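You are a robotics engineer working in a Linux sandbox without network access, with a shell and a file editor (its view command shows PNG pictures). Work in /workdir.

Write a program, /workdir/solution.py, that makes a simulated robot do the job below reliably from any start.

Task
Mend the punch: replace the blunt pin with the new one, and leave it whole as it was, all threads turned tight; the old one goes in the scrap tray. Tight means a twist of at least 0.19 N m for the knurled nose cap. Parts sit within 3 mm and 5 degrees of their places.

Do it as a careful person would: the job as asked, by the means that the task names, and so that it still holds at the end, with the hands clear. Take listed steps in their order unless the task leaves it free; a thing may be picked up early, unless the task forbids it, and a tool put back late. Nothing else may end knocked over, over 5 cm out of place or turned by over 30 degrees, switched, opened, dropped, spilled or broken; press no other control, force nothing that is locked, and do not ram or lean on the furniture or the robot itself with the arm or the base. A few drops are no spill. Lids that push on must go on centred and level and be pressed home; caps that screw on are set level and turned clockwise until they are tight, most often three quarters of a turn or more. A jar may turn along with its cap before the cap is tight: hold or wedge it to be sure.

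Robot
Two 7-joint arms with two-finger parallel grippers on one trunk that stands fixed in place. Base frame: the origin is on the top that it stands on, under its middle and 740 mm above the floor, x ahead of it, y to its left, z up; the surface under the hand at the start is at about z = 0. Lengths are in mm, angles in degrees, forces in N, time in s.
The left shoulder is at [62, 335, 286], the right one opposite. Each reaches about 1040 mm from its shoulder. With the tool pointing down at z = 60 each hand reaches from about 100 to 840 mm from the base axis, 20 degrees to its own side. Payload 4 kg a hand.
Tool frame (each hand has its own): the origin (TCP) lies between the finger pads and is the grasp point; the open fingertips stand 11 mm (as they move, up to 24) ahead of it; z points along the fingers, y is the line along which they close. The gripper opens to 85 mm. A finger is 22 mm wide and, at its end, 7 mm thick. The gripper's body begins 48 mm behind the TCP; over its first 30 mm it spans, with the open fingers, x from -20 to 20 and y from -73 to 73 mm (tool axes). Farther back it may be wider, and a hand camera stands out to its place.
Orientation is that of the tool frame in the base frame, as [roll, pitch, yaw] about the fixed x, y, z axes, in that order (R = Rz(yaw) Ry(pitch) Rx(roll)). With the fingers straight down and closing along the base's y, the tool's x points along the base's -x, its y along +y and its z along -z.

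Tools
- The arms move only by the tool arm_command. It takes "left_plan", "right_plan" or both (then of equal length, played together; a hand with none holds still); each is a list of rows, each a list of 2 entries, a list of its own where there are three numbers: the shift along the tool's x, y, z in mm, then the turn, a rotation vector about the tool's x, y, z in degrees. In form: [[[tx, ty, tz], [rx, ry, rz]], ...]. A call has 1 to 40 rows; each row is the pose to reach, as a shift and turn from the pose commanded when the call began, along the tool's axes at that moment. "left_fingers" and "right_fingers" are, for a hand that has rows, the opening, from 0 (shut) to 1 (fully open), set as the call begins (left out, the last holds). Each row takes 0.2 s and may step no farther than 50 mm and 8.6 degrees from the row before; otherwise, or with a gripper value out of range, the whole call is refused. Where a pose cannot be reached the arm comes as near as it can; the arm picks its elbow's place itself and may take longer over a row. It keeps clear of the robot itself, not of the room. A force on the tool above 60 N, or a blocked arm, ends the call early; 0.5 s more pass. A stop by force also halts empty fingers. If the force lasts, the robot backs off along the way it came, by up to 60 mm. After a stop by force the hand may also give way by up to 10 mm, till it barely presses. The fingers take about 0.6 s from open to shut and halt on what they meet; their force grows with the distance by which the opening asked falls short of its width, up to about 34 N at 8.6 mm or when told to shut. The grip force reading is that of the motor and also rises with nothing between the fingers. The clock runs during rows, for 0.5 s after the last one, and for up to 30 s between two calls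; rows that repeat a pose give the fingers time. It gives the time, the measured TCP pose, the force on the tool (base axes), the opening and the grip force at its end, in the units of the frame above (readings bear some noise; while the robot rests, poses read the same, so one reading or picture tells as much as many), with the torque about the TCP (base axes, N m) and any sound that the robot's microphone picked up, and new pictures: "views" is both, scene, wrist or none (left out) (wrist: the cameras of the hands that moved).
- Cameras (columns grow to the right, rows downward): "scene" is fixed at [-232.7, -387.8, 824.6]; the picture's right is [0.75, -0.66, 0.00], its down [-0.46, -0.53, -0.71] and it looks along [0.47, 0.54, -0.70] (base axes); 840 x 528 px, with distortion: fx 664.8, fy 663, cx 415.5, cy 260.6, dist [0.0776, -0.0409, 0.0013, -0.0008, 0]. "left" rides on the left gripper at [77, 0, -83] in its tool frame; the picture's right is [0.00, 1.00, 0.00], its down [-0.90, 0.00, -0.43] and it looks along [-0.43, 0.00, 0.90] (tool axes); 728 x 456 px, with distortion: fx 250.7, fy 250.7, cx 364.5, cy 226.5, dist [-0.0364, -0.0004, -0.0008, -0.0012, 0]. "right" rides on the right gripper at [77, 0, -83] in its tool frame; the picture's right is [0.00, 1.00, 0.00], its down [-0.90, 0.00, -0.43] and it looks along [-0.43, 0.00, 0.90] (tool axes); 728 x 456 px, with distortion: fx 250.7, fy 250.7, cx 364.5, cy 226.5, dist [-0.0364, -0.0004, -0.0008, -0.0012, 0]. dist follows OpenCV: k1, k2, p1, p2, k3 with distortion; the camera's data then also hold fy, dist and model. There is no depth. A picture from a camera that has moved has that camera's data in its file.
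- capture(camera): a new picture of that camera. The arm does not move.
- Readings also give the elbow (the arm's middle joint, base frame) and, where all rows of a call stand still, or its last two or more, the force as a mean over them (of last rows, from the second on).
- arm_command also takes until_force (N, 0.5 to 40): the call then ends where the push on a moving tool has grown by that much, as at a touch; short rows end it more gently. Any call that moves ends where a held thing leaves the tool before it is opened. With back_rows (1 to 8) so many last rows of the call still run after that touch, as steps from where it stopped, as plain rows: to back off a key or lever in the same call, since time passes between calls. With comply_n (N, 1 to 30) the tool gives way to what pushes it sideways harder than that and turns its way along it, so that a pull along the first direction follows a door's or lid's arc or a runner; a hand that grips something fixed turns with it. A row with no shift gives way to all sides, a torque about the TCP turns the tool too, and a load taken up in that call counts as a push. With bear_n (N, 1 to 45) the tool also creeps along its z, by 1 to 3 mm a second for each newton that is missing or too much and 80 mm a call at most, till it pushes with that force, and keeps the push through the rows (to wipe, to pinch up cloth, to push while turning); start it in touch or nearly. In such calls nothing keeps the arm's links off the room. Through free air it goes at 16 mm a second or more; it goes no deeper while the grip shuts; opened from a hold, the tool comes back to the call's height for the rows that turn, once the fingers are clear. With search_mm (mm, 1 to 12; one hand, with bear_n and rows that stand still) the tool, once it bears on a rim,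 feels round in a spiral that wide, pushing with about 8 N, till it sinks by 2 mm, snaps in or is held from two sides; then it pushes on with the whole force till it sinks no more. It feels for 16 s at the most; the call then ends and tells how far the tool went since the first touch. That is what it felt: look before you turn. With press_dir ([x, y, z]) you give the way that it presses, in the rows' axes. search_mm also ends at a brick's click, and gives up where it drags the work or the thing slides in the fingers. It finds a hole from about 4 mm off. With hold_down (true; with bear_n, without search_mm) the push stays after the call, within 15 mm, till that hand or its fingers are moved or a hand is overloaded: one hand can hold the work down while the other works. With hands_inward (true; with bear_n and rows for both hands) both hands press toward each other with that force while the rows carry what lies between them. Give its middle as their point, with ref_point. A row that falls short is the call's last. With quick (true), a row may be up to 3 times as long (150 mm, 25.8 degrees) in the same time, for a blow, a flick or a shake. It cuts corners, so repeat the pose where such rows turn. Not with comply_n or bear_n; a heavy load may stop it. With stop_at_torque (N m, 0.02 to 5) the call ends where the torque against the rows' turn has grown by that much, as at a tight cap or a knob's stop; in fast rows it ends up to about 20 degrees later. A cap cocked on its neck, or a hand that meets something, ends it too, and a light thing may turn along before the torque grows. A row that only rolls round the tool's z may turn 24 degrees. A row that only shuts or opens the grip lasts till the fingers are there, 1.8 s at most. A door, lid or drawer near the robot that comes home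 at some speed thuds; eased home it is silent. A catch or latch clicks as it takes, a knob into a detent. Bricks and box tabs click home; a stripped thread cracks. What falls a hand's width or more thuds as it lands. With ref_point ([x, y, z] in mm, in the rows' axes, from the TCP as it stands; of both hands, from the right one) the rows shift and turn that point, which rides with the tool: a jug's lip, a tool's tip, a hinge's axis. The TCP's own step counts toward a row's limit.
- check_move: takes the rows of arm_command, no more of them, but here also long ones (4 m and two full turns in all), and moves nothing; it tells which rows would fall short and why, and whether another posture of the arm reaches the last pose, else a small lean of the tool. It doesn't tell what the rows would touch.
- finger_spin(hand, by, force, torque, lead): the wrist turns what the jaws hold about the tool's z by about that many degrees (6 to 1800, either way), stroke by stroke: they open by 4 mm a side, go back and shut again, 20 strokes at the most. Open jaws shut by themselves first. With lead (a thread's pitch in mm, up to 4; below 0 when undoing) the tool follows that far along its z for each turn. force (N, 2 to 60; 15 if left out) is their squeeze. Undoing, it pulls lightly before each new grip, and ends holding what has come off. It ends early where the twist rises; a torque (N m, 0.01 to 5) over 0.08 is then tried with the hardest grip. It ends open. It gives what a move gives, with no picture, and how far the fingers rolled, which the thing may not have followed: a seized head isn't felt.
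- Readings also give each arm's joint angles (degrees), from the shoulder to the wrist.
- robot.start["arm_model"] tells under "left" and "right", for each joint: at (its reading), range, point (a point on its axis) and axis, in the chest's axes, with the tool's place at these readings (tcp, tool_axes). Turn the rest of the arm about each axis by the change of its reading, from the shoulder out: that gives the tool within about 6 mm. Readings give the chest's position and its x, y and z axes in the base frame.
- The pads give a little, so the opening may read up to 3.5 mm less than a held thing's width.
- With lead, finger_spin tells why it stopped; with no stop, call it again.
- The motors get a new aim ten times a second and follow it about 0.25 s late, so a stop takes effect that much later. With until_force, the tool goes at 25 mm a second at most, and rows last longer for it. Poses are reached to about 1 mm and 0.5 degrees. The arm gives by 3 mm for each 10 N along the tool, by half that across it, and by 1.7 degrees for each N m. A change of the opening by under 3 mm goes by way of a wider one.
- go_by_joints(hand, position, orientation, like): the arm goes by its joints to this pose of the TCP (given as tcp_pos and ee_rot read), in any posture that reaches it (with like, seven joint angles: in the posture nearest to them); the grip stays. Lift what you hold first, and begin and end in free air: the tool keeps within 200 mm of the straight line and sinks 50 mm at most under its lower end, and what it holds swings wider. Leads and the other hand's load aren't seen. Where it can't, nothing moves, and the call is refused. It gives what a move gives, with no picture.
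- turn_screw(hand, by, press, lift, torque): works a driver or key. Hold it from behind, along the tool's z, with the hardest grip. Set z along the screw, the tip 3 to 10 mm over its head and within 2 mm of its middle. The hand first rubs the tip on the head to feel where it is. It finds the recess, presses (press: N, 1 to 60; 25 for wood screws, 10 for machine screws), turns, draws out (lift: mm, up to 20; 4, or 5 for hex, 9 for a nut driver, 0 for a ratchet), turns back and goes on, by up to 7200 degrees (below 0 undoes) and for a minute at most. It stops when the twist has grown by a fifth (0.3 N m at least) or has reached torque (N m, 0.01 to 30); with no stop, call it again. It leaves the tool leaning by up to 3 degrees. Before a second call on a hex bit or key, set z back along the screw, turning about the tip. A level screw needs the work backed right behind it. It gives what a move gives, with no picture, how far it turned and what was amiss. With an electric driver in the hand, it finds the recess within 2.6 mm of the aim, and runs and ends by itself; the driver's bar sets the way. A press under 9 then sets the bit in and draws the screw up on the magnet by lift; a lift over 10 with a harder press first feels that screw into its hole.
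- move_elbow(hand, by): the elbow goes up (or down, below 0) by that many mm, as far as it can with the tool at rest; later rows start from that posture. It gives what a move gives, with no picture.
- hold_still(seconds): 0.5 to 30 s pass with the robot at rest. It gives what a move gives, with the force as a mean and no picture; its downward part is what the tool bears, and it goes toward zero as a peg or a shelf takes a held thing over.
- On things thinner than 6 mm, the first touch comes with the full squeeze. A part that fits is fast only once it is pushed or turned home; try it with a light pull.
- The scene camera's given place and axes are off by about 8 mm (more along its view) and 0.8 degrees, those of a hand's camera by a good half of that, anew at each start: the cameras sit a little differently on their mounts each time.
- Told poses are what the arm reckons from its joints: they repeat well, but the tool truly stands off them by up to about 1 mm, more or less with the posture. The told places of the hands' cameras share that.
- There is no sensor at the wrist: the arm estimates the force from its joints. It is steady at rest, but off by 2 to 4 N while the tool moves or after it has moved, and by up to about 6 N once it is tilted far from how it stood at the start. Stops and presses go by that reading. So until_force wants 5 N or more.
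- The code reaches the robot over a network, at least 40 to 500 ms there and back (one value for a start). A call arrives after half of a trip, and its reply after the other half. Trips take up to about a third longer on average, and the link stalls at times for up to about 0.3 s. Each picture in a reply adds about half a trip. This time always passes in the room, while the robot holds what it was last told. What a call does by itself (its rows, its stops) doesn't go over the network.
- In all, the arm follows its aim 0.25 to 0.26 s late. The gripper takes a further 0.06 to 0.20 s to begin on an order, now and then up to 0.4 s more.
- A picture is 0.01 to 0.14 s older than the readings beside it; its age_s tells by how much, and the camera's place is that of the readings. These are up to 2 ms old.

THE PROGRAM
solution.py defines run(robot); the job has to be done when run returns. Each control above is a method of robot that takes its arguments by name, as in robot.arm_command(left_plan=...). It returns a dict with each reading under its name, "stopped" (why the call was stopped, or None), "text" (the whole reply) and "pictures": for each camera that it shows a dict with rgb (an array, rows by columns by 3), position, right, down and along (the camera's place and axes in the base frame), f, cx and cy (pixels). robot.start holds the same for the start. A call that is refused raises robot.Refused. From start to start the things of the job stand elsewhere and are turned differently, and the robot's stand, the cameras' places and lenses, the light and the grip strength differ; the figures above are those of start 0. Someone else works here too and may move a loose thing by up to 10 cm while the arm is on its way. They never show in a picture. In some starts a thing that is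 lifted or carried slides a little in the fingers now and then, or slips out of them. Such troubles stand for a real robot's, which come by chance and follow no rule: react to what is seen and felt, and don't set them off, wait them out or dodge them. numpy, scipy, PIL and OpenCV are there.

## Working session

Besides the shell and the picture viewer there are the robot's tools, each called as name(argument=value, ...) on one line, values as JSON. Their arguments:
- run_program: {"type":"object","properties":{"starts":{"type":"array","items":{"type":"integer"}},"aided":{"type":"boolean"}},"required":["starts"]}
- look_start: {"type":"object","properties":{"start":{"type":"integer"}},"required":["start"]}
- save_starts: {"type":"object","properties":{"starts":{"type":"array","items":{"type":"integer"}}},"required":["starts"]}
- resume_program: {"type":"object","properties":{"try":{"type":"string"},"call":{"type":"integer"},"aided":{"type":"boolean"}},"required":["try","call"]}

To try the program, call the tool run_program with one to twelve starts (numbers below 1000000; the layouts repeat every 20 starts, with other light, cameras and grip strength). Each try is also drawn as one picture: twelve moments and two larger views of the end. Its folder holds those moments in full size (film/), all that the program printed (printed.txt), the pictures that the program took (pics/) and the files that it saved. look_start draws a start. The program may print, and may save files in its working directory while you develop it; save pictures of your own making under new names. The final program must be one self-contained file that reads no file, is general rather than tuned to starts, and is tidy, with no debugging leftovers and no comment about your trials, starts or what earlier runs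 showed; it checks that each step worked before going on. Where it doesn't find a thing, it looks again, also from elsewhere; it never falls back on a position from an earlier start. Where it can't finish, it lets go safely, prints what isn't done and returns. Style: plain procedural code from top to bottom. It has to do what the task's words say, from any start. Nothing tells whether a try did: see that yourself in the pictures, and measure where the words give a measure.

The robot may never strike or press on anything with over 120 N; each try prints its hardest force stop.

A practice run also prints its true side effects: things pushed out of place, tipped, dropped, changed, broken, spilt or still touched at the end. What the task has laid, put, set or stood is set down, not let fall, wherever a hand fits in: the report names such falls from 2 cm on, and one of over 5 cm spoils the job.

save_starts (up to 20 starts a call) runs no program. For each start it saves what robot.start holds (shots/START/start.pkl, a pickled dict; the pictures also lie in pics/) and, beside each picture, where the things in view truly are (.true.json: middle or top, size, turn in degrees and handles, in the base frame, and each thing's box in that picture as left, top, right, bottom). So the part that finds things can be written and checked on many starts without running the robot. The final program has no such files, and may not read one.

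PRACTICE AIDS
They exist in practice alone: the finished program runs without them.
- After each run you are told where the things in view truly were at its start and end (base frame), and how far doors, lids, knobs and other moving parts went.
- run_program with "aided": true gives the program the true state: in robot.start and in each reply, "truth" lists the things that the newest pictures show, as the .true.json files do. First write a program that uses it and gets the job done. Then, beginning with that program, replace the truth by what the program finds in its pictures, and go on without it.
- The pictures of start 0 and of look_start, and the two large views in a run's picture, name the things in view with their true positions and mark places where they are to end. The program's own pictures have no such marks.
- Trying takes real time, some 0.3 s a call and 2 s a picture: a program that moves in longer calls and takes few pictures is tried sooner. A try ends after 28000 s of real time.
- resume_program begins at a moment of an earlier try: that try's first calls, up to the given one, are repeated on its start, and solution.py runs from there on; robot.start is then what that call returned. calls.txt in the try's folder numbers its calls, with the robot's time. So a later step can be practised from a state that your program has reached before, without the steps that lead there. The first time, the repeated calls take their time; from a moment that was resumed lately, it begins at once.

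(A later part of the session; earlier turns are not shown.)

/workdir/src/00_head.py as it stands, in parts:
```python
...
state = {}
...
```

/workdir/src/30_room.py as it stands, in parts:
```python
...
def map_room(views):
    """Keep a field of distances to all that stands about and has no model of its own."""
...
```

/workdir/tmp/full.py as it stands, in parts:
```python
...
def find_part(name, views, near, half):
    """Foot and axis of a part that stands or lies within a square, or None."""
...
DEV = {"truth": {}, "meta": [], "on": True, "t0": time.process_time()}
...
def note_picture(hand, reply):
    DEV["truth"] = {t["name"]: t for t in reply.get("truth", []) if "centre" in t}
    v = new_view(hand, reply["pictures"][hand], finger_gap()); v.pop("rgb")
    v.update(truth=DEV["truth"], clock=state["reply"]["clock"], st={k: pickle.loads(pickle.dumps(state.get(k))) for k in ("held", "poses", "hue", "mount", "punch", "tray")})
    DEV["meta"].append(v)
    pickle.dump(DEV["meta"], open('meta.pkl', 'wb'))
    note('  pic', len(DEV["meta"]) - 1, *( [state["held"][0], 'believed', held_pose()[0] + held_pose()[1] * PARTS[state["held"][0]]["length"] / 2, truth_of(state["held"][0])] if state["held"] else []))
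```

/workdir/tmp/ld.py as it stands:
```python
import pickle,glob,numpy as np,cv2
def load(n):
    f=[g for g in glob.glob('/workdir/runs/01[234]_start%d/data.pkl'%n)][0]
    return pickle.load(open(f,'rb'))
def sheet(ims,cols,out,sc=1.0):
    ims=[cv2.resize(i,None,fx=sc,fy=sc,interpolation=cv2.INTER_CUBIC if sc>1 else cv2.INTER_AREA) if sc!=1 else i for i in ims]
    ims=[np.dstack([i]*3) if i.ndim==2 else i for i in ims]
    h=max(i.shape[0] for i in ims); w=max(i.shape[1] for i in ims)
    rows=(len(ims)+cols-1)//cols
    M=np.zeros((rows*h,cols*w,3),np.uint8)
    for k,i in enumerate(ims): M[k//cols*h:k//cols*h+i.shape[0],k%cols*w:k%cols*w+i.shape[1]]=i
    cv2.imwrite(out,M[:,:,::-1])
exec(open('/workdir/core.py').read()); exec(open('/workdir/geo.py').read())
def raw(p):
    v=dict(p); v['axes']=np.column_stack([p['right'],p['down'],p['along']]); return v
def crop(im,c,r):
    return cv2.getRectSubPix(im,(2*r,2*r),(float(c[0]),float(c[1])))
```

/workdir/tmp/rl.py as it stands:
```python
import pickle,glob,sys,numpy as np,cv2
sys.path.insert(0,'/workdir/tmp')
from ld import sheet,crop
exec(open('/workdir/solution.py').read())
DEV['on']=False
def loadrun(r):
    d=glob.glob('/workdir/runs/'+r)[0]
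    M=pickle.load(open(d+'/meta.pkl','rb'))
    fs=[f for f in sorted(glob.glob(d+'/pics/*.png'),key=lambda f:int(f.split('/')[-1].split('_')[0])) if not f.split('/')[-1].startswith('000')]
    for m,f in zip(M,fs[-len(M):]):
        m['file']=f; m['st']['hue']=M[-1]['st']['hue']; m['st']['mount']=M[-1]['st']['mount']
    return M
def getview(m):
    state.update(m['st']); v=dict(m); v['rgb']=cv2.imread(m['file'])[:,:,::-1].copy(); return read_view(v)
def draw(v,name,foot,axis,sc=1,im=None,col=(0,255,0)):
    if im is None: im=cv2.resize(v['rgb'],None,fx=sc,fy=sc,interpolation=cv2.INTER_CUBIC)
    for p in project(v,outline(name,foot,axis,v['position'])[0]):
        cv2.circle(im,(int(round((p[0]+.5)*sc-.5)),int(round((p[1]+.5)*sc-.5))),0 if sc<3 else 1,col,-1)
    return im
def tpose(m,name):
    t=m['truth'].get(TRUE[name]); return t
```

```bash
cd /workdir/runs && echo ---24; sed -n '/tighten the cap/,$p' 019_start24/log.txt | cut -c1-230 | grep -B3 -A0 'turned\|tight' | tail -42
```

```text
---24
561/161 turned 320.0 -0.01
--
568/161   mv r [203.8 129.4 112.6] [153 0] e [0.05 0.28 -0.04] F [-0.80 0.70 1.30] Tz -0.04 g 36.9 j [42 48 -53 94 43 61 44] {'right_fingers': 0.0} 
569/161   mv r [203.8 129.4 111.4] [153 0] e [0.05 0.28 1.16] F [-0.90 -0.20 3.6] Tz -0.04 g 36.9 j [42 48 -53 94 43 61 44]  
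572/161   mv r [203.8 129.4 111.4] [-7 -1] e [-1.35 0.48 0.66] F [-4.6 -1.30 0.20] Tz -0.03 g 36.9 j [108 48 60 97 -46 64 -40] {'stop_at_torque': 0.25} 
572/161 turned 480.0 -0.03
--
580/161   mv r [203.9 129.5 111.7] [153 0] e [0.05 0.08 0.79] F [-0.10 0.80 2.10] Tz -0.05 g 36.5 j [42 48 -53 94 43 61 45] {'right_fingers': 0.0} 
581/161   mv r [203.9 129.5 110.5] [153 0] e [0.05 0.08 1.99] F [-0.30 -0.80 6.1] Tz -0.08 g 36.5 j [42 48 -53 94 43 61 45]  
585/161   mv r [203.9 129.5 110.5] [-7 0] e [-1.65 0.48 1.49] F [-4.2 0.00 3.1] Tz -0.07 g 36.5 j [108 48 60 97 -46 64 -40] {'stop_at_torque': 0.25} 
585/161 turned 640.0 -0.07
--
592/161   mv r [204.0 129.5 111.7] [153 0] e [0.10 0.23 0.28] F [-0.50 0.10 0.10] Tz 0.01 g 36.5 j [42 48 -53 94 43 61 44] {'right_fingers': 0.0} 
593/161   mv r [204.0 129.5 110.5] [153 0] e [0.10 0.23 1.48] F [-0.70 -0.60 2.40] Tz 0.02 g 36.5 j [42 48 -53 94 43 61 44]  
596/161   mv r [204.0 129.5 110.5] [-7 0] e [-1.80 0.53 0.68] F [-4.1 0.60 2.10] Tz 0.19 g 35.9 j [107 47 58 97 -45 63 -41] {'stop_at_torque': 0.25} 
596/161 turned 800.0 0.19
--
604/161   mv r [203.9 129.1 110.6] [153 0] e [0.35 0.53 0.01] F [-1.60 -1.30 0.00] Tz -0.05 g 36.9 j [41 49 -55 94 45 62 43] {'right_fingers': 0.0} 
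606/161   mv r [203.9 129.1 109.4] [153 0] e [0.35 0.53 1.21] F [-1.60 -2.10 2.60] Tz -0.03 g 36.9 j [41 49 -55 94 45 62 43]  
608/161   mv r [203.9 129.1 109.4] [95 0] e [-0.65 -0.37 1.01] F [-1.60 -1.60 0.90] Tz -0.05 g 36.9 j [62 37 -16 95 12 50 12] {'stop_at_torque': 0.25} (stopped in row 5 (right hand): the torque grew by the amount asked; the comman
608/161 turned 857.8 -0.05
--
621/161   mv r [203.9 129.6 110.6] [136 0] e [-0.30 -0.02 -0.09] F [-1.00 -0.70 2.10] Tz 0.17 g 36.9 j [42 48 -52 95 43 60 28]  
622/161   mv r [203.9 129.6 110.6] [133 0] e [-0.40 -0.02 -0.09] F [-0.30 -0.60 1.90] Tz 0.22 g 36.9 j [42 47 -52 95 42 59 26]  
623/161   mv r [203.9 129.6 110.6] [133 0] e [-0.40 -0.02 -0.09] F [-0.50 -0.70 1.70] Tz 0.20 g 54.3 j [42 47 -52 95 42 59 26] {'right_fingers': 0.6352941176470588} 
623/161 tight -0.06 0.22 0.20
--
636/161   mv r [204.0 129.6 110.6] [136 0] e [-0.20 -0.27 0.06] F [-1.10 0.20 0.80] Tz 0.11 g 35.5 j [38 52 -61 94 50 64 22]  
637/161   mv r [204.0 129.6 110.6] [133 0] e [-0.30 -0.37 0.06] F [-1.20 1.20 0.00] Tz 0.06 g 35.5 j [39 52 -60 94 49 64 20]  
639/161   mv r [204.0 129.6 110.6] [133 0] e [-0.20 -0.37 -0.04] F [-1.10 1.30 -0.20] Tz 0.05 g 54.3 j [39 52 -60 94 49 64 20] {'right_fingers': 0.6352941176470588} 
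639/161 tight 0.16 0.06 0.05
--
652/161   mv r [204.1 129.4 110.5] [136 0] e [-0.20 -0.52 -0.14] F [-1.70 -0.80 1.40] Tz -0.03 g 36.9 j [36 57 -69 94 56 70 18]  
653/161   mv r [204.1 129.4 110.5] [133 0] e [-0.20 -0.52 -0.14] F [-1.40 -0.10 1.40] Tz 0.01 g 36.9 j [36 56 -69 94 56 70 16]  
654/161   mv r [204.1 129.4 110.5] [133 0] e [-0.30 -0.52 -0.14] F [-1.90 0.00 1.30] Tz -0.10 g 54.0 j [36 57 -70 94 56 70 15] {'right_fingers': 0.6352941176470588} 
654/161 tight -0.02 0.01 -0.10
--
667/161   mv r [204.1 129.6 110.9] [136 0] e [-0.10 -0.37 0.31] F [-1.30 -2.20 1.60] Tz 0.08 g 36.9 j [34 63 -78 94 63 77 13]  
668/161   mv r [204.1 129.6 110.9] [133 0] e [-0.10 -0.37 0.21] F [-1.40 -1.60 3.3] Tz 0.12 g 36.9 j [34 63 -78 94 63 77 11]  
670/161   mv r [204.1 129.6 110.9] [133 0] e [-0.10 -0.37 0.21] F [-1.60 -1.50 3.0] Tz 0.11 g 54.3 j [34 63 -78 94 63 77 11] {'right_fingers': 0.6352941176470588} 
670/161 tight 0.02 0.12 0.11
670/161 STUCK the cap doesn't come tight
```

```bash
cd /workdir/runs && for s in 20 22 24 25 27 28 29 30; do echo "--- $s"; grep 'calibrate\|find new pin' 019_start$s/log.txt | head -3 | cut -c1-170; done; echo; echo ---27; grep -v '  mv\|  pic' 019_start27/log.txt | sed -n '/fit the spring/,$p' | grep -v 'approach' | cut -c1-170 | head -12;  echo ---28; grep -v '  mv\|  pic' 019_start28/log.txt | sed -n '/fit the new/,$p' | cut -c1-170 | head -22; echo ---30;  grep -v '  mv\|  pic' 019_start30/log.txt | sed -n '/take the cap/,$p' | cut -c1-170 | head -22
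```

```text
--- 20
71/31 calibrate right 6 ([-0.62 -0.33 4.3 -0.67 0.28 -0.14] [202.1 80.1 0.00] 89.8) TRUE [203.0, 80.0, 94.0] tilt 0 yaw -90.0
71/34 find new pin 40 ((0.65 [110.9 82.6 0.00] None) (0.21 [189.6 -108.0 0.00] None) (0.19 [279.2 289.0 0.00] None))
--- 22
97/19 calibrate left 6 ([3.8 1.94 -1.64 0.08 -0.56 -0.06] [202.1 -18.8 0.00] 90.0) TRUE [203.0, -20.0, 94.0] tilt 0 yaw -90.0
97/31 find new pin 40 ((0.53 [254.9 209.3 0.00] None) (0.36 [274.9 -310.6 0.00] 175.0) (0.36 [276.3 -321.2 0.00] 187.0))
423/153 calibrate right 6 ([0.64 0.83 -6.9 -0.13 -0.05 0.43] [202.0 -21.3 0.00] 90.1) TRUE [324.0, -19.0, 29.0] tilt 0 yaw 45.0
--- 24
110/146 calibrate right 6 ([2.67 -4.9 0.16 -0.73 -0.25 0.12] [204.0 129.4 0.00] 89.9) TRUE [203.0, 130.0, 94.0] tilt 0 yaw -90.0
110/156 find new pin 40 ((0.34 [182.2 -176.7 0.00] 94.0) (0.30 [252.9 -169.5 0.00] 185.0) (0.30 [292.5 313.6 0.00] 63.0))
139/157 find new pin 12 ((0.74 [150.6 94.2 0.00] None) (0.24 [191.5 -84.0 0.00] None) (0.17 [286.0 302.9 0.00] None))
--- 25
86/2 calibrate right 6 ([0.47 -6.2 3.6 -0.98 0.28 -0.00] [203.9 131.4 0.00] 89.8) TRUE [203.0, 130.0, 94.0] tilt 0 yaw -90.0
86/5 find new pin 40 ((0.67 [95.0 126.9 0.00] None) (0.28 [268.6 -53.1 0.00] None) (0.19 [281.3 345.1 0.00] None))
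--- 27
88/22 calibrate right 6 ([-1.20 -0.82 11.0 -0.46 -0.62 -0.15] [203.2 130.5 0.00] 89.8) TRUE [203.0, 130.0, 94.0] tilt 0 yaw -90.0
88/24 find new pin 40 ((0.73 [286.6 201.6 0.00] None) (0.21 [190.7 -57.4 0.00] None) (0.21 [187.5 -54.8 0.00] None))
--- 28
70/2 calibrate left 6 ([1.08 0.43 -7.7 0.11 -0.20 0.25] [152.0 -69.9 0.00] 89.9) TRUE [153.0, -70.0, 94.0] tilt 0 yaw -90.0
70/35 find new pin 40 ((0.72 [219.3 50.9 0.00] None) (0.16 [440.2 -357.5 0.00] None) (0.15 [233.9 148.4 0.00] None))
380/159 find new pin 20 ((0.55 [360.5 -103.8 0.00] 71.0) (0.55 [367.3 -78.5 0.00] 71.0) (0.51 [224.0 -250.0 0.00] 182.0))
--- 29
69/2 calibrate right 6 ([-0.73 2.01 6.6 0.13 0.22 0.42] [253.5 -20.8 0.00] 89.9) TRUE [253.0, -20.0, 94.0] tilt 0 yaw -90.0
69/5 find new pin 40 ((0.85 [145.6 18.3 0.00] None) (0.28 [241.4 -209.1 0.00] None) (0.17 [-52.1 26.6 0.00] None))
--- 30
62/2 calibrate left 6 ([6.1 -1.78 0.25 -0.38 -0.31 -0.10] [153.2 -69.3 0.00] 89.9) TRUE [153.0, -70.0, 94.0] tilt 0 yaw -90.0
62/5 find new pin 40 ((0.73 [227.2 -86.3 0.00] None) (0.19 [141.4 -302.1 0.00] None) (0.18 [-42.8 -23.1 0.00] None))

---27
368/147 ===== fit the spring
376/147 confirm spring 1.03 [323.6 32.0 0.00] None shift [0.30 0.60 0.00] TRUE [323.0, 31.0, 11.0] tilt 0 yaw -90.0
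396/148 find spring 1 ((1.27 [323.3 31.7 0.00] None))
400/148 confirm spring 1.03 [313.4 25.1 0.00] None shift [-9.9 -6.6 0.00] TRUE [314.0, 25.0, 11.0] tilt 0 yaw -81.0
408/148 route ([340.6 12.5 178.0] 155.1 0.00) short: row 10, 11, 12, 13, 14 (row 10: joint 6, 7 at its end (1 is at the shoulder); sho
408/148 route ([334.6 3.9 178.0] 135.1 0.00) short: row 10, 11, 12, 13 (row 10: joint 6, 7 at its end (1 is at the shoulder); short b
408/148 route ([343.3 22.6 178.0] 175.1 0.00) short: row 12, 13, 14 (row 12: joint 6, 7 at its end (1 is at the shoulder); short by 2.
408/148 route ([340.6 12.5 215.0] 155.1 0.00) short: row 10, 11, 12, 13, 14 (row 10: joint 6, 7 at its end (1 is at the shoulder); sho
408/148 route ([334.6 3.9 215.0] 135.1 0.00) short: row 10, 11, 12, 13 (row 10: joint 6, 7 at its end (1 is at the shoulder); short b
408/148 route ([343.3 22.6 215.0] 175.1 0.00) short: row 12, 13, 14 (row 12: joint 6, 7 at its end (1 is at the shoulder); short by 2.
408/148 route ([340.6 12.5 270.0] 155.1 0.00) short: row 10, 11, 12, 13, 14 (row 10: joint 6, 7 at its end (1 is at the shoulder); sho
408/148 route ([334.6 3.9 270.0] 135.1 0.00) short: row 10, 11, 12, 13 (row 10: joint 6, 7 at its end (1 is at the shoulder); short b
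---28
345/152 ===== fit the new pin
345/152 approach left 8.2 [219.3 50.9 56.0] -105.0 0.00
350/152 confirm new pin 0.88 [219.6 51.2 0.00] None shift [0.30 0.30 0.00] TRUE [220.0, 51.0, 40.0] tilt 0 yaw 156.0
356/152 confirm new pin 0.80 [219.2 50.7 0.00] None shift [-0.40 -0.50 0.00] TRUE [220.0, 51.0, 40.0] tilt 0 yaw 156.0
361/152 approach left 6.9 [152.3 -68.9 116.7] -105.0 -0.20
364/152 DROPPED new pin [150.6 -69.8 95.4]
366/152 approach left 59.4 [122.8 -81.2 178.0] 22.3 0.00
372/152 approach left 59.4 [139.2 -42.0 178.0] -67.7 0.00
376/152 approach left 59.4 [178.3 -58.4 178.0] -157.7 0.00
380/153 on punch new pin 0.07 10.5 TRUE [90.0, -17.0, 16.0] tilt 110 yaw 49.0
380/159 find new pin 20 ((0.55 [360.5 -103.8 0.00] 71.0) (0.55 [367.3 -78.5 0.00] 71.0) (0.51 [224.0 -250.0 0.00] 182.0))
380/159 STUCK the new pin can't be reached
---30
62/5 ===== take the cap off
62/5 approach left 9.8 [153.2 -69.3 108.0] -157.3 0.00
200/142 approach left 27.4 [273.5 -9.3 43.5] 0.00 -0.30
215/142 ===== take the bush off
215/142 approach left 51.4 [153.2 -69.3 128.3] 0.00 0.00
229/143 approach left 30.2 [293.4 -149.3 25.6] 0.00 -0.10
234/143 DROPPED bush [293.0 -149.2 111.3]
237/143 approach left 59.4 [268.5 -166.6 178.0] 35.5 0.00
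239/143 approach left 59.4 [275.5 -124.8 178.0] -54.5 0.00
242/143 approach left 59.4 [317.4 -131.8 178.0] -144.5 0.00
246/146 find bush 40 ((0.51 [149.5 -338.1 0.00] 236.0) (0.51 [149.5 -338.1 0.00] 236.0) (0.51 [149.5 -338.2 0.00] 236.0))
246/146 ===== take the spring off
246/146 approach left 53.0 [153.2 -69.3 107.8] -150.0 0.00
267/147 approach left 31.1 [293.0 -149.3 27.9] -180.0 0.10
279/147 STUCK something is under the spring
279/147 approach left 30.2 [293.0 -149.3 27.9] -180.0 0.10
```

```bash
cd /workdir/runs && for s in 20 22 24 25 27 28 29 30; do echo "--- $s"; grep 'believed' 019_start$s/log.txt | sed 's/   pic [0-9]*//; s/ yaw.*//; s/believed//' | cut -c1-110; done | head -80; grep -B3 -A1 DROPPED 019_start28/log.txt 019_start30/log.txt | cut -c20-420
```

```text
--- 20
226/147 cap  [321.1 79.8 79.5] TRUE [321.0, 80.0, 80.0] tilt 0
258/148 bush  [202.8 220.7 58.7] TRUE [203.0, 220.0, 55.0] tilt 0
290/148 spring  [322.3 -20.1 62.0] TRUE [323.0, -21.0, 63.0] tilt 0
330/149 old pin  [226.3 -138.4 108.0] TRUE [226.0, -139.0, 108.0] tilt 62
335/149 old pin  [225.0 -160.9 38.2] TRUE [225.0, -162.0, 37.0] tilt 62
362/149 new pin  [201.7 80.1 135.5] TRUE [202.0, 80.0, 136.0] tilt 0
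391/150 spring  [201.4 80.2 167.6] TRUE [203.0, 79.0, 167.0] tilt 0
423/150 bush  [201.7 79.5 164.3] TRUE [201.0, 80.0, 164.0] tilt 0
456/150 cap  [202.7 80.4 185.6] TRUE [202.0, 80.0, 186.0] tilt 0
--- 22
259/150 cap  [322.0 -19.5 79.0] TRUE [323.0, -20.0, 80.0] tilt 1
294/151 bush  [322.0 -119.0 58.6] TRUE [323.0, -119.0, 59.0] tilt 0
331/151 spring  [321.7 80.7 60.7] TRUE [323.0, 80.0, 61.0] tilt 1
366/151 old pin  [227.7 -237.8 108.5] TRUE [228.0, -239.0, 109.0] tilt 62
372/152 old pin  [227.8 -260.1 37.5] TRUE [228.0, -261.0, 38.0] tilt 62
448/153 new pin  [202.3 -21.6 135.5] TRUE [204.0, -22.0, 134.0] tilt 0
--- 24
273/158 cap  [323.9 128.8 78.8] TRUE [325.0, 128.0, 81.0] tilt 0
305/158 bush  [323.6 29.4 57.9] TRUE [323.0, 30.0, 58.0] tilt 0
338/159 spring  [203.8 249.6 61.4] TRUE [204.0, 250.0, 61.0] tilt 1
383/159 old pin  [222.0 -88.6 108.2] TRUE [222.0, -89.0, 109.0] tilt 62
389/159 old pin  [228.0 -110.7 37.5] TRUE [228.0, -111.0, 38.0] tilt 62
418/160 new pin  [204.2 129.4 135.6] TRUE [202.0, 129.0, 136.0] tilt 0
450/160 spring  [204.0 129.6 167.7] TRUE [203.0, 129.0, 167.0] tilt 0
482/161 bush  [204.2 129.0 164.4] TRUE [202.0, 128.0, 164.0] tilt 0
515/161 cap  [204.6 129.0 186.4] TRUE [202.0, 127.0, 187.0] tilt 0
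--- 25
261/139 cap  [323.8 131.6 78.4] TRUE [325.0, 130.0, 80.0] tilt 0
299/140 bush  [324.0 31.3 57.6] TRUE [324.0, 31.0, 58.0] tilt 1
337/140 spring  [203.7 251.6 60.8] TRUE [203.0, 251.0, 61.0] tilt 0
390/141 old pin  [222.1 -86.2 108.7] TRUE [222.0, -86.0, 109.0] tilt 62
396/141 old pin  [227.7 -106.7 37.8] TRUE [227.0, -107.0, 38.0] tilt 62
428/141 new pin  [203.4 131.6 136.6] TRUE [202.0, 132.0, 136.0] tilt 0
469/142 spring  [204.0 132.0 168.2] TRUE [205.0, 131.0, 168.0] tilt 0
511/142 bush  [204.0 130.9 164.4] TRUE [203.0, 131.0, 164.0] tilt 0
550/142 cap  [203.9 131.2 185.8] TRUE [203.0, 132.0, 186.0] tilt 0
--- 27
230/145 cap  [322.8 110.3 78.8] TRUE [323.0, 110.0, 80.0] tilt 0
262/146 bush  [204.1 251.1 58.7] TRUE [204.0, 251.0, 59.0] tilt 0
294/146 spring  [322.8 31.0 60.6] TRUE [323.0, 31.0, 60.0] tilt 0
328/147 old pin  [247.7 -116.7 109.2] TRUE [248.0, -116.0, 109.0] tilt 62
333/147 old pin  [224.9 -110.4 37.9] TRUE [226.0, -110.0, 37.0] tilt 62
359/147 new pin  [202.8 130.5 136.1] TRUE [204.0, 131.0, 135.0] tilt 0
--- 28
230/151 cap  [271.8 -29.9 79.2] TRUE [270.0, -30.0, 80.0] tilt 1
262/151 bush  [271.7 -129.9 58.0] TRUE [272.0, -129.0, 58.0] tilt 0
295/151 spring  [311.3 49.8 60.6] TRUE [312.0, 51.0, 61.0] tilt 0
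331/152 old pin  [182.3 -288.5 109.2] TRUE [183.0, -289.0, 110.0] tilt 62
336/152 old pin  [177.6 -311.2 37.3] TRUE [178.0, -311.0, 38.0] tilt 62
--- 29
216/141 cap  [373.3 -20.8 79.3] TRUE [375.0, -21.0, 76.0] tilt 0
246/142 bush  [253.9 119.8 57.6] TRUE [254.0, 121.0, 58.0] tilt 0
279/142 spring  [373.2 79.4 60.6] TRUE [373.0, 80.0, 61.0] tilt 0
318/143 old pin  [280.5 -237.8 107.8] TRUE [281.0, -237.0, 108.0] tilt 62
323/143 old pin  [279.4 -259.8 37.6] TRUE [280.0, -259.0, 38.0] tilt 62
350/143 new pin  [253.4 -20.2 134.8] TRUE [252.0, -19.0, 136.0] tilt 0
379/143 spring  [253.5 -20.9 168.1] TRUE [255.0, -22.0, 168.0] tilt 0
412/144 bush  [252.9 -20.8 164.4] TRUE [252.0, -20.0, 164.0] tilt 0
447/144 cap  [253.9 -20.8 186.2] TRUE [254.0, -19.0, 186.0] tilt 0
--- 30
204/142 cap  [273.1 -8.6 79.2] TRUE [275.0, -9.0, 80.0] tilt 1
271/147 spring  [293.0 -150.2 61.2] TRUE [293.0, -150.0, 62.0] tilt 0
280/147 spring  [292.7 -148.9 61.8] TRUE [293.0, -149.0, 63.0] tilt 0
-361/152 approach left 6.9 [152.3 -68.9 116.7] -105.0 -0.20
-362/152   mv l [219.6 51.2 130.0] [-105 -1] e [0.40 0.03 0.20] F [0.60 0.40 -1.90] Tz -0.11 g 11.9 j [63 18 3 124 -1 39 46]  
-364/152   mv l [152.3 -68.9 151.7] [-105 -1] e [-1.49 -0.35 -0.60] F [-0.50 -0.80 0.20] Tz 0.05 g 0.00 j [77 25 0 106 0 50 28]  
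:364/152 DROPPED new pin [150.6 -69.8 95.4]
-366/152   mv l [152.3 -68.9 151.7] [-105 -1] e [-0.99 -0.15 -0.30] F [0.10 0.40 0.90] Tz 0.02 g 85.0 j [77 25 0 107 0 49 28] {'left_fingers': 1.0} 

-229/143 approach left 30.2 [293.4 -149.3 25.6] 0.00 -0.10
-232/143   mv l [293.4 -149.3 160.0] [0 0] e [-0.20 -0.60 -0.70] F [2.80 -0.90 2.00] Tz 0.05 g 18.8 j [86 42 38 82 -27 66 -43]  (heard: thud)
-233/143   mv l [293.4 -149.3 75.6] [0 0] e [-0.80 0.90 58.8] F [2.90 1.50 1.20] Tz -0.05 g 0.00 j [85 43 37 83 -27 63 -42]  (stopped in row 3 (left hand): the held thing left the tool; the commanded pose is now the measured one)
:234/143 DROPPED bush [293.0 -149.2 111.3]
-237/143   mv l [292.6 -148.4 134.4] [0 0] e [0.60 -1.00 2.50] F [0.60 -0.30 2.70] Tz -0.02 g 85.1 j [85 43 37 83 -27 64 -42] {'left_fingers': 1.0} 
```

```bash
cd /workdir/runs && tail -3 019_start21/calls.txt | cut -c1-200; cat 019_start21/printed.txt; sed -n '/fit the spring/,$p' 019_start27/log.txt | cut -c1-330 | head -12; grep 'TRUE' 019_start27/log.txt | grep -i 'cap' | cut -c1-150; python - <<'EOF'
import pickle
for s in (22,27):
    M=pickle.load(open(f'/workdir/runs/019_start{s}/meta.pkl','rb')); last={}
    for i,m in enumerate(M):
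        for n,t in m['truth'].items():
            c=t['centre']
            if n in last and max(abs(a-b) for a,b in zip(c,last[n][0]))>6 and c[2]<45 and last[n][0][2]<45: print(s,i,round(m['clock']),n,last[n],'->',c)
            last[n]=(c,round(m['clock']))
EOF
```

```text
46 76.4 s check_move
47 77.5 s arm_command
48 77.8 s capture
368/147 ===== fit the spring
368/147 approach right 7.4 [323.3 31.4 27.8] 120.0 0.00
370/147   mv r [203.3 129.9 190.0] [165 0] e [0.41 0.79 0.50] F [-1.90 0.60 2.60] Tz -0.03 g 33.5 j [53 33 -32 89 19 63 76]  
372/147   mv r [323.3 31.4 190.0] [120 0] e [-0.50 -0.22 -0.80] F [-0.20 -0.30 2.00] Tz 0.07 g 33.5 j [39 27 -21 97 11 58 56]  
374/147   mv r [323.3 31.4 70.0] [120 0] e [1.30 1.08 5.4] F [-1.20 0.50 11.4] Tz 0.03 g 35.2 j [42 37 -17 104 16 40 51]  
376/147   mv r [324.0 32.0 72.7] [120 0] e [0.75 0.34 0.80] F [-0.20 0.10 5.9] Tz -0.01 g 44.0 j [42 37 -17 104 16 40 51] {'right_fingers': 0.49411764705882355} 
376/147   pic 25
376/147 confirm spring 1.03 [323.6 32.0 0.00] None shift [0.30 0.60 0.00] TRUE [323.0, 31.0, 11.0] tilt 0 yaw -90.0
378/147   mv r [323.6 32.0 72.7] [120 0] e [0.10 -0.32 -2.00] F [0.20 -0.30 5.9] Tz 0.00 g 44.4 j [42 38 -17 105 16 40 51]  
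380/147   mv r [323.6 32.0 27.8] [120 0] e [1.00 0.88 25.9] F [-1.10 0.40 6.0] Tz -0.09 g 46.8 j [43 40 -16 105 17 37 50] {'until_force': 7.0} (stopped in row 7 (right hand): the force on the tool changed by as much as was asked; the commanded pose now lies on the row's line, as far along as the tool got)
382/147   mv r [324.6 32.9 53.7] [120 0] e [-0.90 -1.50 0.20] F [-1.10 -1.00 6.3] Tz -0.08 g 46.8 j [43 40 -16 105 17 37 50] {'right_fingers': 0.49411764705882355} 
384/147   mv r [324.3 32.6 98.7] [120 0] e [-0.90 -1.14 -1.00] F [0.20 2.00 1.10] Tz 0.00 g 42.8 j [41 35 -19 103 15 45 52]  
230/145   pic 16 cap believed [322.8 110.3 78.8] TRUE [323.0, 110.0, 80.0] tilt 0 yaw 59.0
22 21 405 blunt pin ([228.0, -261.0, 38.0], 372) -> [248.0, -256.0, 13.0]
22 31 468 green die spring ([323.0, 80.0, 11.0], 459) -> [285.0, 5.0, 11.0]
27 21 345 knurled nose cap ([323.0, 111.0, 29.0], 333) -> [354.0, 57.0, 29.0]
27 21 345 blunt pin ([226.0, -110.0, 37.0], 333) -> [230.0, -115.0, 13.0]
27 29 400 green die spring ([323.0, 31.0, 11.0], 396) -> [314.0, 25.0, 11.0]
27 29 400 knurled nose cap ([354.0, 58.0, 29.0], 396) -> [335.0, 49.0, 29.0]
27 33 439 green die spring ([314.0, 25.0, 11.0], 434) -> [305.0, 16.0, 11.0]
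27 33 439 knurled nose cap ([335.0, 49.0, 29.0], 434) -> [317.0, 41.0, 29.0]
27 37 478 green die spring ([303.0, 13.0, 11.0], 473) -> [299.0, 6.0, 11.0]
27 37 478 knurled nose cap ([316.0, 39.0, 29.0], 473) -> [309.0, 33.0, 29.0]
27 38 503 green die spring ([299.0, 6.0, 11.0], 478) -> [291.0, -17.0, 11.0]
27 38 503 knurled nose cap ([309.0, 33.0, 29.0], 478) -> [293.0, 13.0, 29.0]
```

```bash
cd /workdir && cat > tmp/t2.py <<'EOF'
exec(open('/workdir/tmp/rl.py').read())
out=[]
for r,ii in (('019_start22',(35,36)),('019_start30',(17,19)),('019_start28',(-3,-1))):
    M=loadrun(r); row=[]
    for i in ii:
        v=getview(M[i]); row.append(v['rgb']); print(r,i,len(M),np.round(v['tool'][0]),v['table'].mean(), M[i]['st']['hue'])
    out.append(np.hstack(row))
cv2.imwrite('tmp/a.png',np.vstack(out)[:,:,::-1])
EOF
python tmp/t2.py
```

```text
019_start22 35 60 [284.   4.  70.] 0.6468063 {'left': array([0.16479602, 0.25068098], dtype=float32), 'right': array([0.17735732, 0.2628572 ], dtype=float32)}
019_start22 36 60 [286.   2.  28.] 0.6687271 {'left': array([0.16479602, 0.25068098], dtype=float32), 'right': array([0.17735732, 0.2628572 ], dtype=float32)}
019_start30 17 22 [ 269. -168.  181.] 0.60941416 {'left': array([0.09248795, 0.21426727], dtype=float32), 'right': array([0.12784544, 0.24449897], dtype=float32)}
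019_start30 19 22 [ 318. -132.  178.] 0.595699 {'left': array([0.09248795, 0.21426727], dtype=float32), 'right': array([0.12784544, 0.24449897], dtype=float32)}
019_start28 -3 26 [123. -81. 178.] 0.58727044 {'left': array([0.1341229 , 0.22370704], dtype=float32), 'right': array([0.14406088, 0.24193496], dtype=float32)}
019_start28 -1 26 [179. -59. 178.] 0.5428355 {'left': array([0.1341229 , 0.22370704], dtype=float32), 'right': array([0.14406088, 0.24193496], dtype=float32)}
```

View /workdir/tmp/a.png

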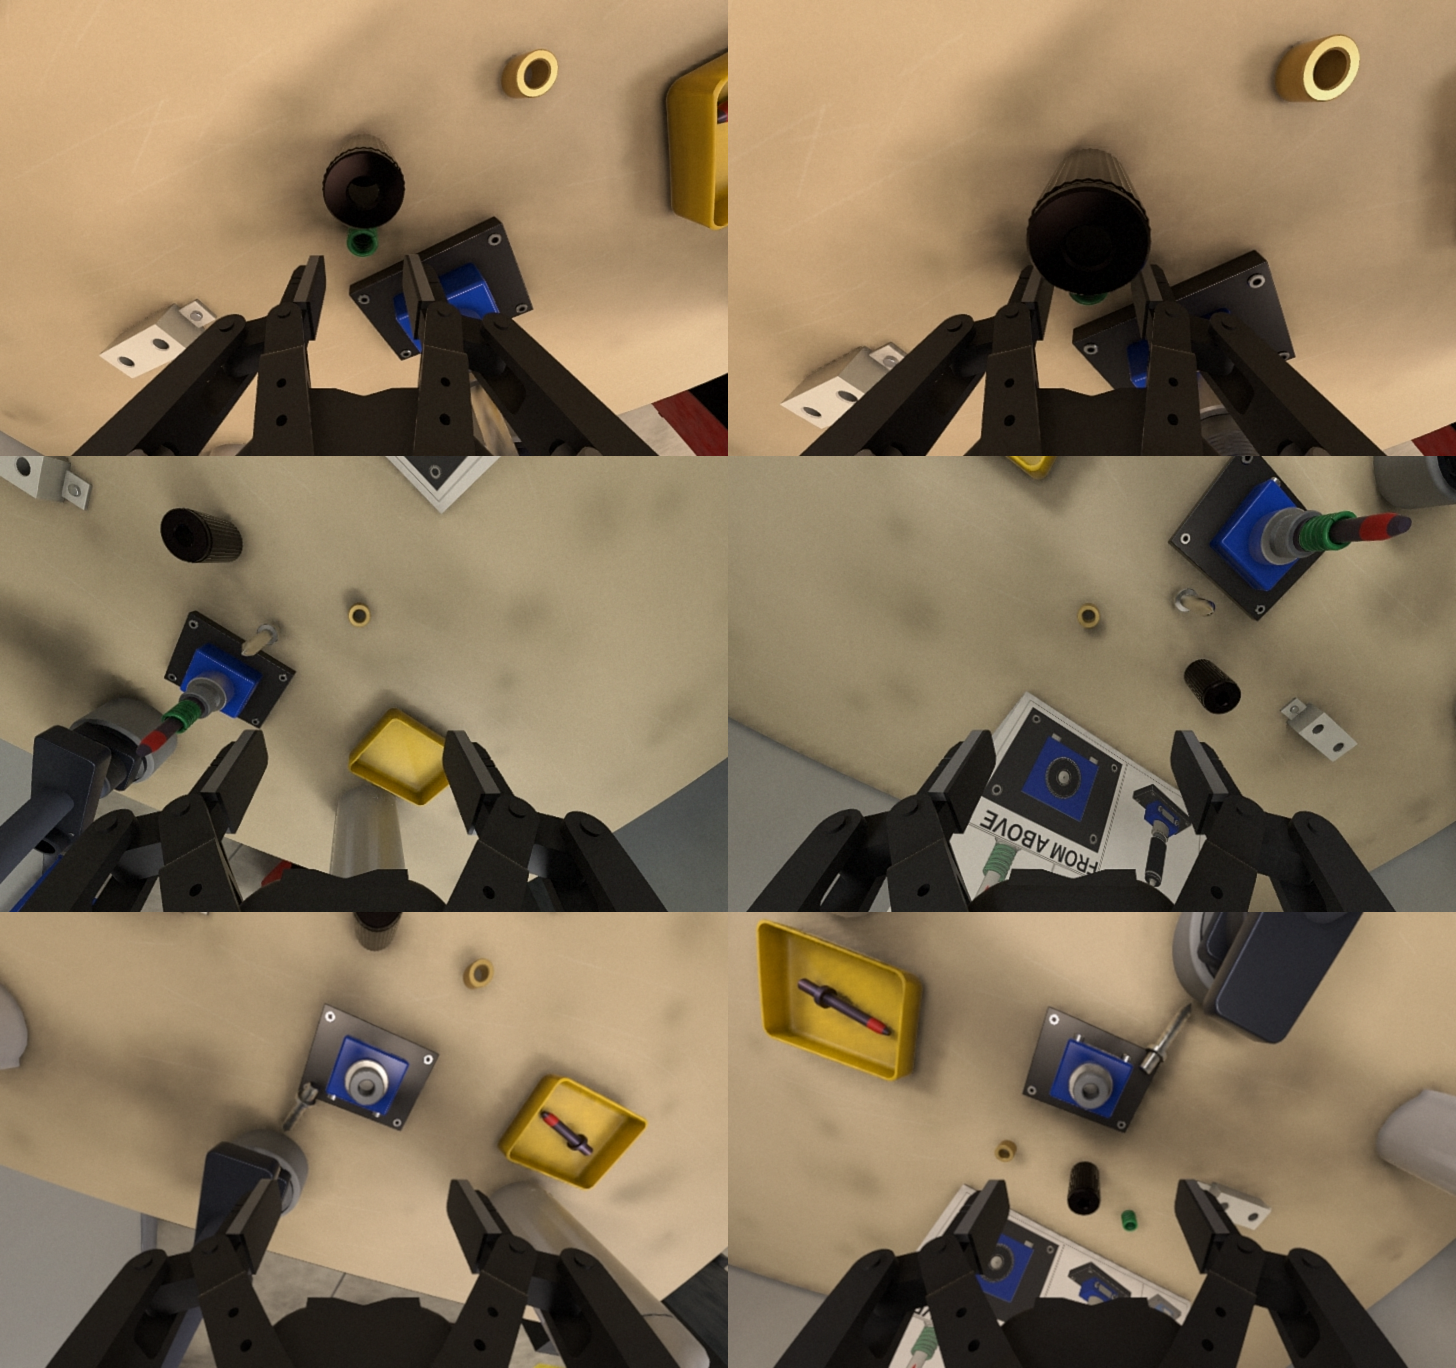

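```bash
cd /workdir/runs && grep -l finger_spin */calls.txt; for d in $(grep -l finger_spin */calls.txt | xargs -n1 dirname); do echo == $d; grep -n -B1 finger_spin $d/calls.txt | head -12; grep -n 'finger_spin' $d/solution.py | cut -c1-200; grep -i 'roll\|spin\|stroke' $d/printed.txt | cut -c1-330 | head -8; done
```

```text
003_start0/calls.txt
004_start0/calls.txt
005_start0/calls.txt
== 003_start0
5-5 10.7 s arm_command
6:6 61.8 s finger_spin
7-7 62.1 s capture
8:8 103.3 s finger_spin
9-9 103.6 s capture
10:10 144.9 s finger_spin
11-11 145.2 s capture
12:12 187.8 s finger_spin
49:        r=S.last=robot.finger_spin(hand=h,by=-360,force=30,lead=-2); brief(r,h)
fingers rolled: -360.0
strokes: 5
fingers rolled: -360.0
strokes: 4
fingers rolled: -360.0
strokes: 4
fingers rolled: -360.0
strokes: 4
== 004_start0
5-5 10.7 s arm_command
6:6 61.8 s finger_spin
7-7 62.1 s capture
8:8 103.3 s finger_spin
9-9 103.6 s capture
10:10 144.9 s finger_spin
11-11 145.2 s capture
12:12 187.8 s finger_spin
13:13 213.9 s finger_spin
14-14 214.1 s capture
15:15 247.3 s finger_spin
16-16 247.6 s capture
44:        r=S.last=robot.finger_spin(hand=h,by=-180,force=30,lead=-1.5); brief(r,h)
fingers rolled: -180.0
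strokes: 3
fingers rolled: -180.0
strokes: 4
fingers rolled: -66.0
strokes: 3
== 005_start0
5-5 10.7 s arm_command
6:6 61.8 s finger_spin
7-7 62.1 s capture
8:8 103.3 s finger_spin
9-9 103.6 s capture
10:10 144.9 s finger_spin
11-11 145.2 s capture
12:12 187.8 s finger_spin
```

```bash
cd /workdir/runs && for s in 20 25 29; do grep 'turned\|tight \|=====' 019_start$s/log.txt | cut -c1-60 | tr '\n' ';' | sed 's/=====//g'; echo; done; sed -n '/take the cap/,/take the bush/p' 019_start29/log.txt | cut -c1-150 | sed -n '6,22p'
```

```text
0/0  find the punch, the tray and the new pin;71/34  take the cap off;237/147  take the bush off;268/148  take the spring off;301/148  scrap the old pin;343/149  fit the new pin;371/149  fit the spring;403/150  fit the bush;434/150  fit the cap;468/151  tighten the cap;489/151 turned 160.0 -0.07;499/151 turned 320.0 -0.19;510/151 turned 480.0 -0.06;520/151 turned 640.0 -0.17;531/151 turned 800.0 -0.08;541/151 turned 960.0 -0.09;552/151 turned 1120.0 -0.02;566/151 turned 1280.0 -0.08;581/151 turned 1438.1 -0.41;594/151 tight -0.05 0.41 -0.04;
0/0  find the punch, the tray and the new pin;86/5  take the cap off;274/139  take the bush off;312/140  take the spring off;351/140  scrap the old pin;406/141  fit the new pin;440/141  fit the spring;483/142  fit the bush;524/142  fit the cap;565/142  tighten the cap;592/143 turned 160.0 0.14;606/143 turned 320.0 0.21;618/143 turned 480.0 0.22;632/143 turned 640.0 0.24;645/143 turned 800.0 0.25;658/143 turned 960.0 0.23;672/143 turned 1120.0 0.30;690/143 turned 1280.0 0.26;709/143 turned 1438.5 0.03;729/143 tight 0.11 0.88 0.22;
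0/0  find the punch, the tray and the new pin;69/5  take the cap off;226/141  take the bush off;256/142  take the spring off;289/142  scrap the old pin;331/143  fit the new pin;360/143  fit the spring;392/144  fit the bush;422/144  fit the cap;460/145  tighten the cap;474/145 turned 160.0 0.10;485/145 turned 320.0 0.16;498/145 turned 480.0 0.24;509/145 turned 640.0 0.13;520/145 turned 800.0 0.16;531/145 turned 960.0 0.15;542/145 turned 1120.0 0.22;559/145 turned 1280.0 0.07;574/145 turned 1436.8 -0.10;585/145 tight 0.08 0.57 0.02;
79/5   mv r [253.5 -20.8 108.0] [-21 0] e [-0.02 -0.13 -0.01] F [0.10 -0.40 -0.10] Tz 0.27 g 54.0 j [70 25 16 119 -11 38 -68] {'until_force': 7.0} 
82/5   mv r [253.5 -20.8 108.0] [-21 0] e [-0.12 -0.13 0.09] F [0.70 0.30 -0.20] Tz 0.27 g 36.4 j [70 25 16 119 -11 38 -68] {'right_fingers': 0.0} 
85/5   mv r [253.5 -20.8 108.0] [139 0] e [-1.62 0.77 0.59] F [-5.3 1.00 0.00] Tz 0.08 g 35.6 j [37 28 -28 118 20 39 61]  
87/5   mv r [253.5 -20.8 108.0] [139 0] e [-1.62 0.77 0.59] F [0.80 0.40 -0.70] Tz 0.12 g 54.5 j [37 28 -28 118 20 39 62] {'right_fingers': 0.63529411
89/5   mv r [253.5 -20.8 108.0] [-22 0] e [0.08 0.47 0.59] F [0.30 -0.20 -0.20] Tz 0.28 g 54.5 j [108 48 80 120 -55 63 -22]  
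90/6   mv r [253.5 -20.8 108.7] [-21 0] e [0.28 0.07 -0.08] F [-0.50 0.40 -0.20] Tz 0.23 g 54.5 j [108 48 80 120 -55 63 -21]  
93/7   mv r [253.7 -20.7 108.6] [-21 0] e [0.24 0.03 0.96] F [1.70 -0.20 0.70] Tz 0.07 g 36.9 j [108 48 80 120 -55 63 -21] {'right_fingers': 0.0} 
102/20   mv r [253.7 -20.7 108.6] [139 0] e [-1.76 0.63 1.16] F [-5.5 -0.50 1.80] Tz -0.01 g 36.9 j [34 29 -33 118 24 40 56]  
111/22   mv r [253.7 -20.7 108.6] [139 0] e [-1.76 0.63 1.16] F [-0.30 0.20 0.20] Tz 0.05 g 54.0 j [34 29 -33 118 24 40 57] {'right_fingers': 0.635294
115/23   mv r [253.7 -20.7 108.6] [-22 0] e [-0.66 0.43 0.86] F [0.20 -1.00 -0.70] Tz 0.17 g 54.0 j [108 48 80 120 -55 63 -22]  
116/23   mv r [253.5 -20.8 109.3] [-21 0] e [-0.12 -0.03 0.95] F [0.70 -0.20 -0.40] Tz 0.09 g 54.0 j [108 48 80 120 -54 64 -22]  
117/23   mv r [253.5 -20.8 109.8] [-21 0] e [0.04 0.48 0.58] F [-0.10 2.40 -0.60] Tz 0.11 g 36.9 j [108 48 80 120 -54 63 -22] {'right_fingers': 0.0} 
120/23   mv r [253.5 -20.8 109.8] [139 0] e [-1.16 0.28 0.78] F [-1.80 -1.90 3.2] Tz -0.04 g 36.9 j [33 28 -34 118 24 40 57]  
121/23   mv r [253.5 -20.8 109.8] [139 0] e [-1.16 0.28 0.78] F [0.70 0.20 -0.30] Tz -0.05 g 54.0 j [33 28 -34 118 24 40 57] {'right_fingers': 0.63529
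124/23   mv r [253.5 -20.8 109.8] [-21 0] e [-0.16 0.38 -0.12] F [0.10 -1.00 0.40] Tz 0.21 g 54.0 j [108 47 80 120 -54 63 -22]  
125/23   mv r [253.5 -20.8 110.0] [-21 0] e [-0.12 -0.03 -0.31] F [0.00 -0.80 0.50] Tz 0.15 g 54.0 j [108 47 80 120 -54 63 -22]  
126/23   mv r [253.5 -20.8 109.9] [-21 0] e [0.14 0.28 0.44] F [1.30 0.40 0.10] Tz 0.12 g 35.6 j [108 47 80 120 -54 63 -22] {'right_fingers': 0.0} 
```

```bash
cd /workdir && free -m; cat /sys/fs/cgroup/memory.max 2>/dev/null; cat /sys/fs/cgroup/memory.events 2>/dev/null; dmesg 2>/dev/null | tail -5; nproc; ps aux --sort=-rss | head -5 | cut -c1-200; du -sh runs; df -h /workdir | tail -1; cat > tmp/t3.py <<'EOF'
import resource,time
exec(open('/workdir/tmp/rl.py').read())
def rss(t): print(t, resource.getrusage(0).ru_maxrss//1024,'MB', round(time.process_time(),1))
rss('start')
M=loadrun('019_start21'); V=[getview(m) for m in M[:16]]; rss('views')
state.update(M[-1]['st']); state['poses']={}
map_room(V[:10]); rss('map')
V2=[getview(m) for m in M[:16]]; rss('views')
DEV['echo']=True
print(find_part('new pin',[v for v in V2 if v['hand']=='left'],state['punch'][0],420.)); rss('find')
EOF
python tmp/t3.py
```

```text
               total        used        free      shared  buff/cache   available
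Mem:            3984         289        3774          13          88        3694
Swap:              0           0           0
2
USER       PID %CPU %MEM    VSZ   RSS TTY      STAT START   TIME COMMAND
root         1  0.5  0.3  65324 13384 ?        S<Ll 18:40   0:49 /process_api --firecracker-init --addr 0.0.0.0:2024 --max-ws-buffer-size 32768 --block-local-connections --log-vsock-port 5002 --contro
agent    27474  0.0  0.1   7112  4236 ?        R    21:02   0:00 ps aux --sort=-rss
agent      444  0.0  0.0   6220  3680 ?        Ss   18:40   0:00 bash /dev/fd/3
955M	runs
/dev/vda        252G  2.4G   79G   3% /
start 97 MB 0.6
views 415 MB 1.8
map 460 MB 2.1
views 733 MB 3.4
find new pin 40 ((0.37 [185.2 -89.9 0.00] None) (0.36 [128.0 -203.8 0.00] 1.00) (0.28 [408.0 139.9 0.00] 271.0))
None
find 744 MB 14.6
```

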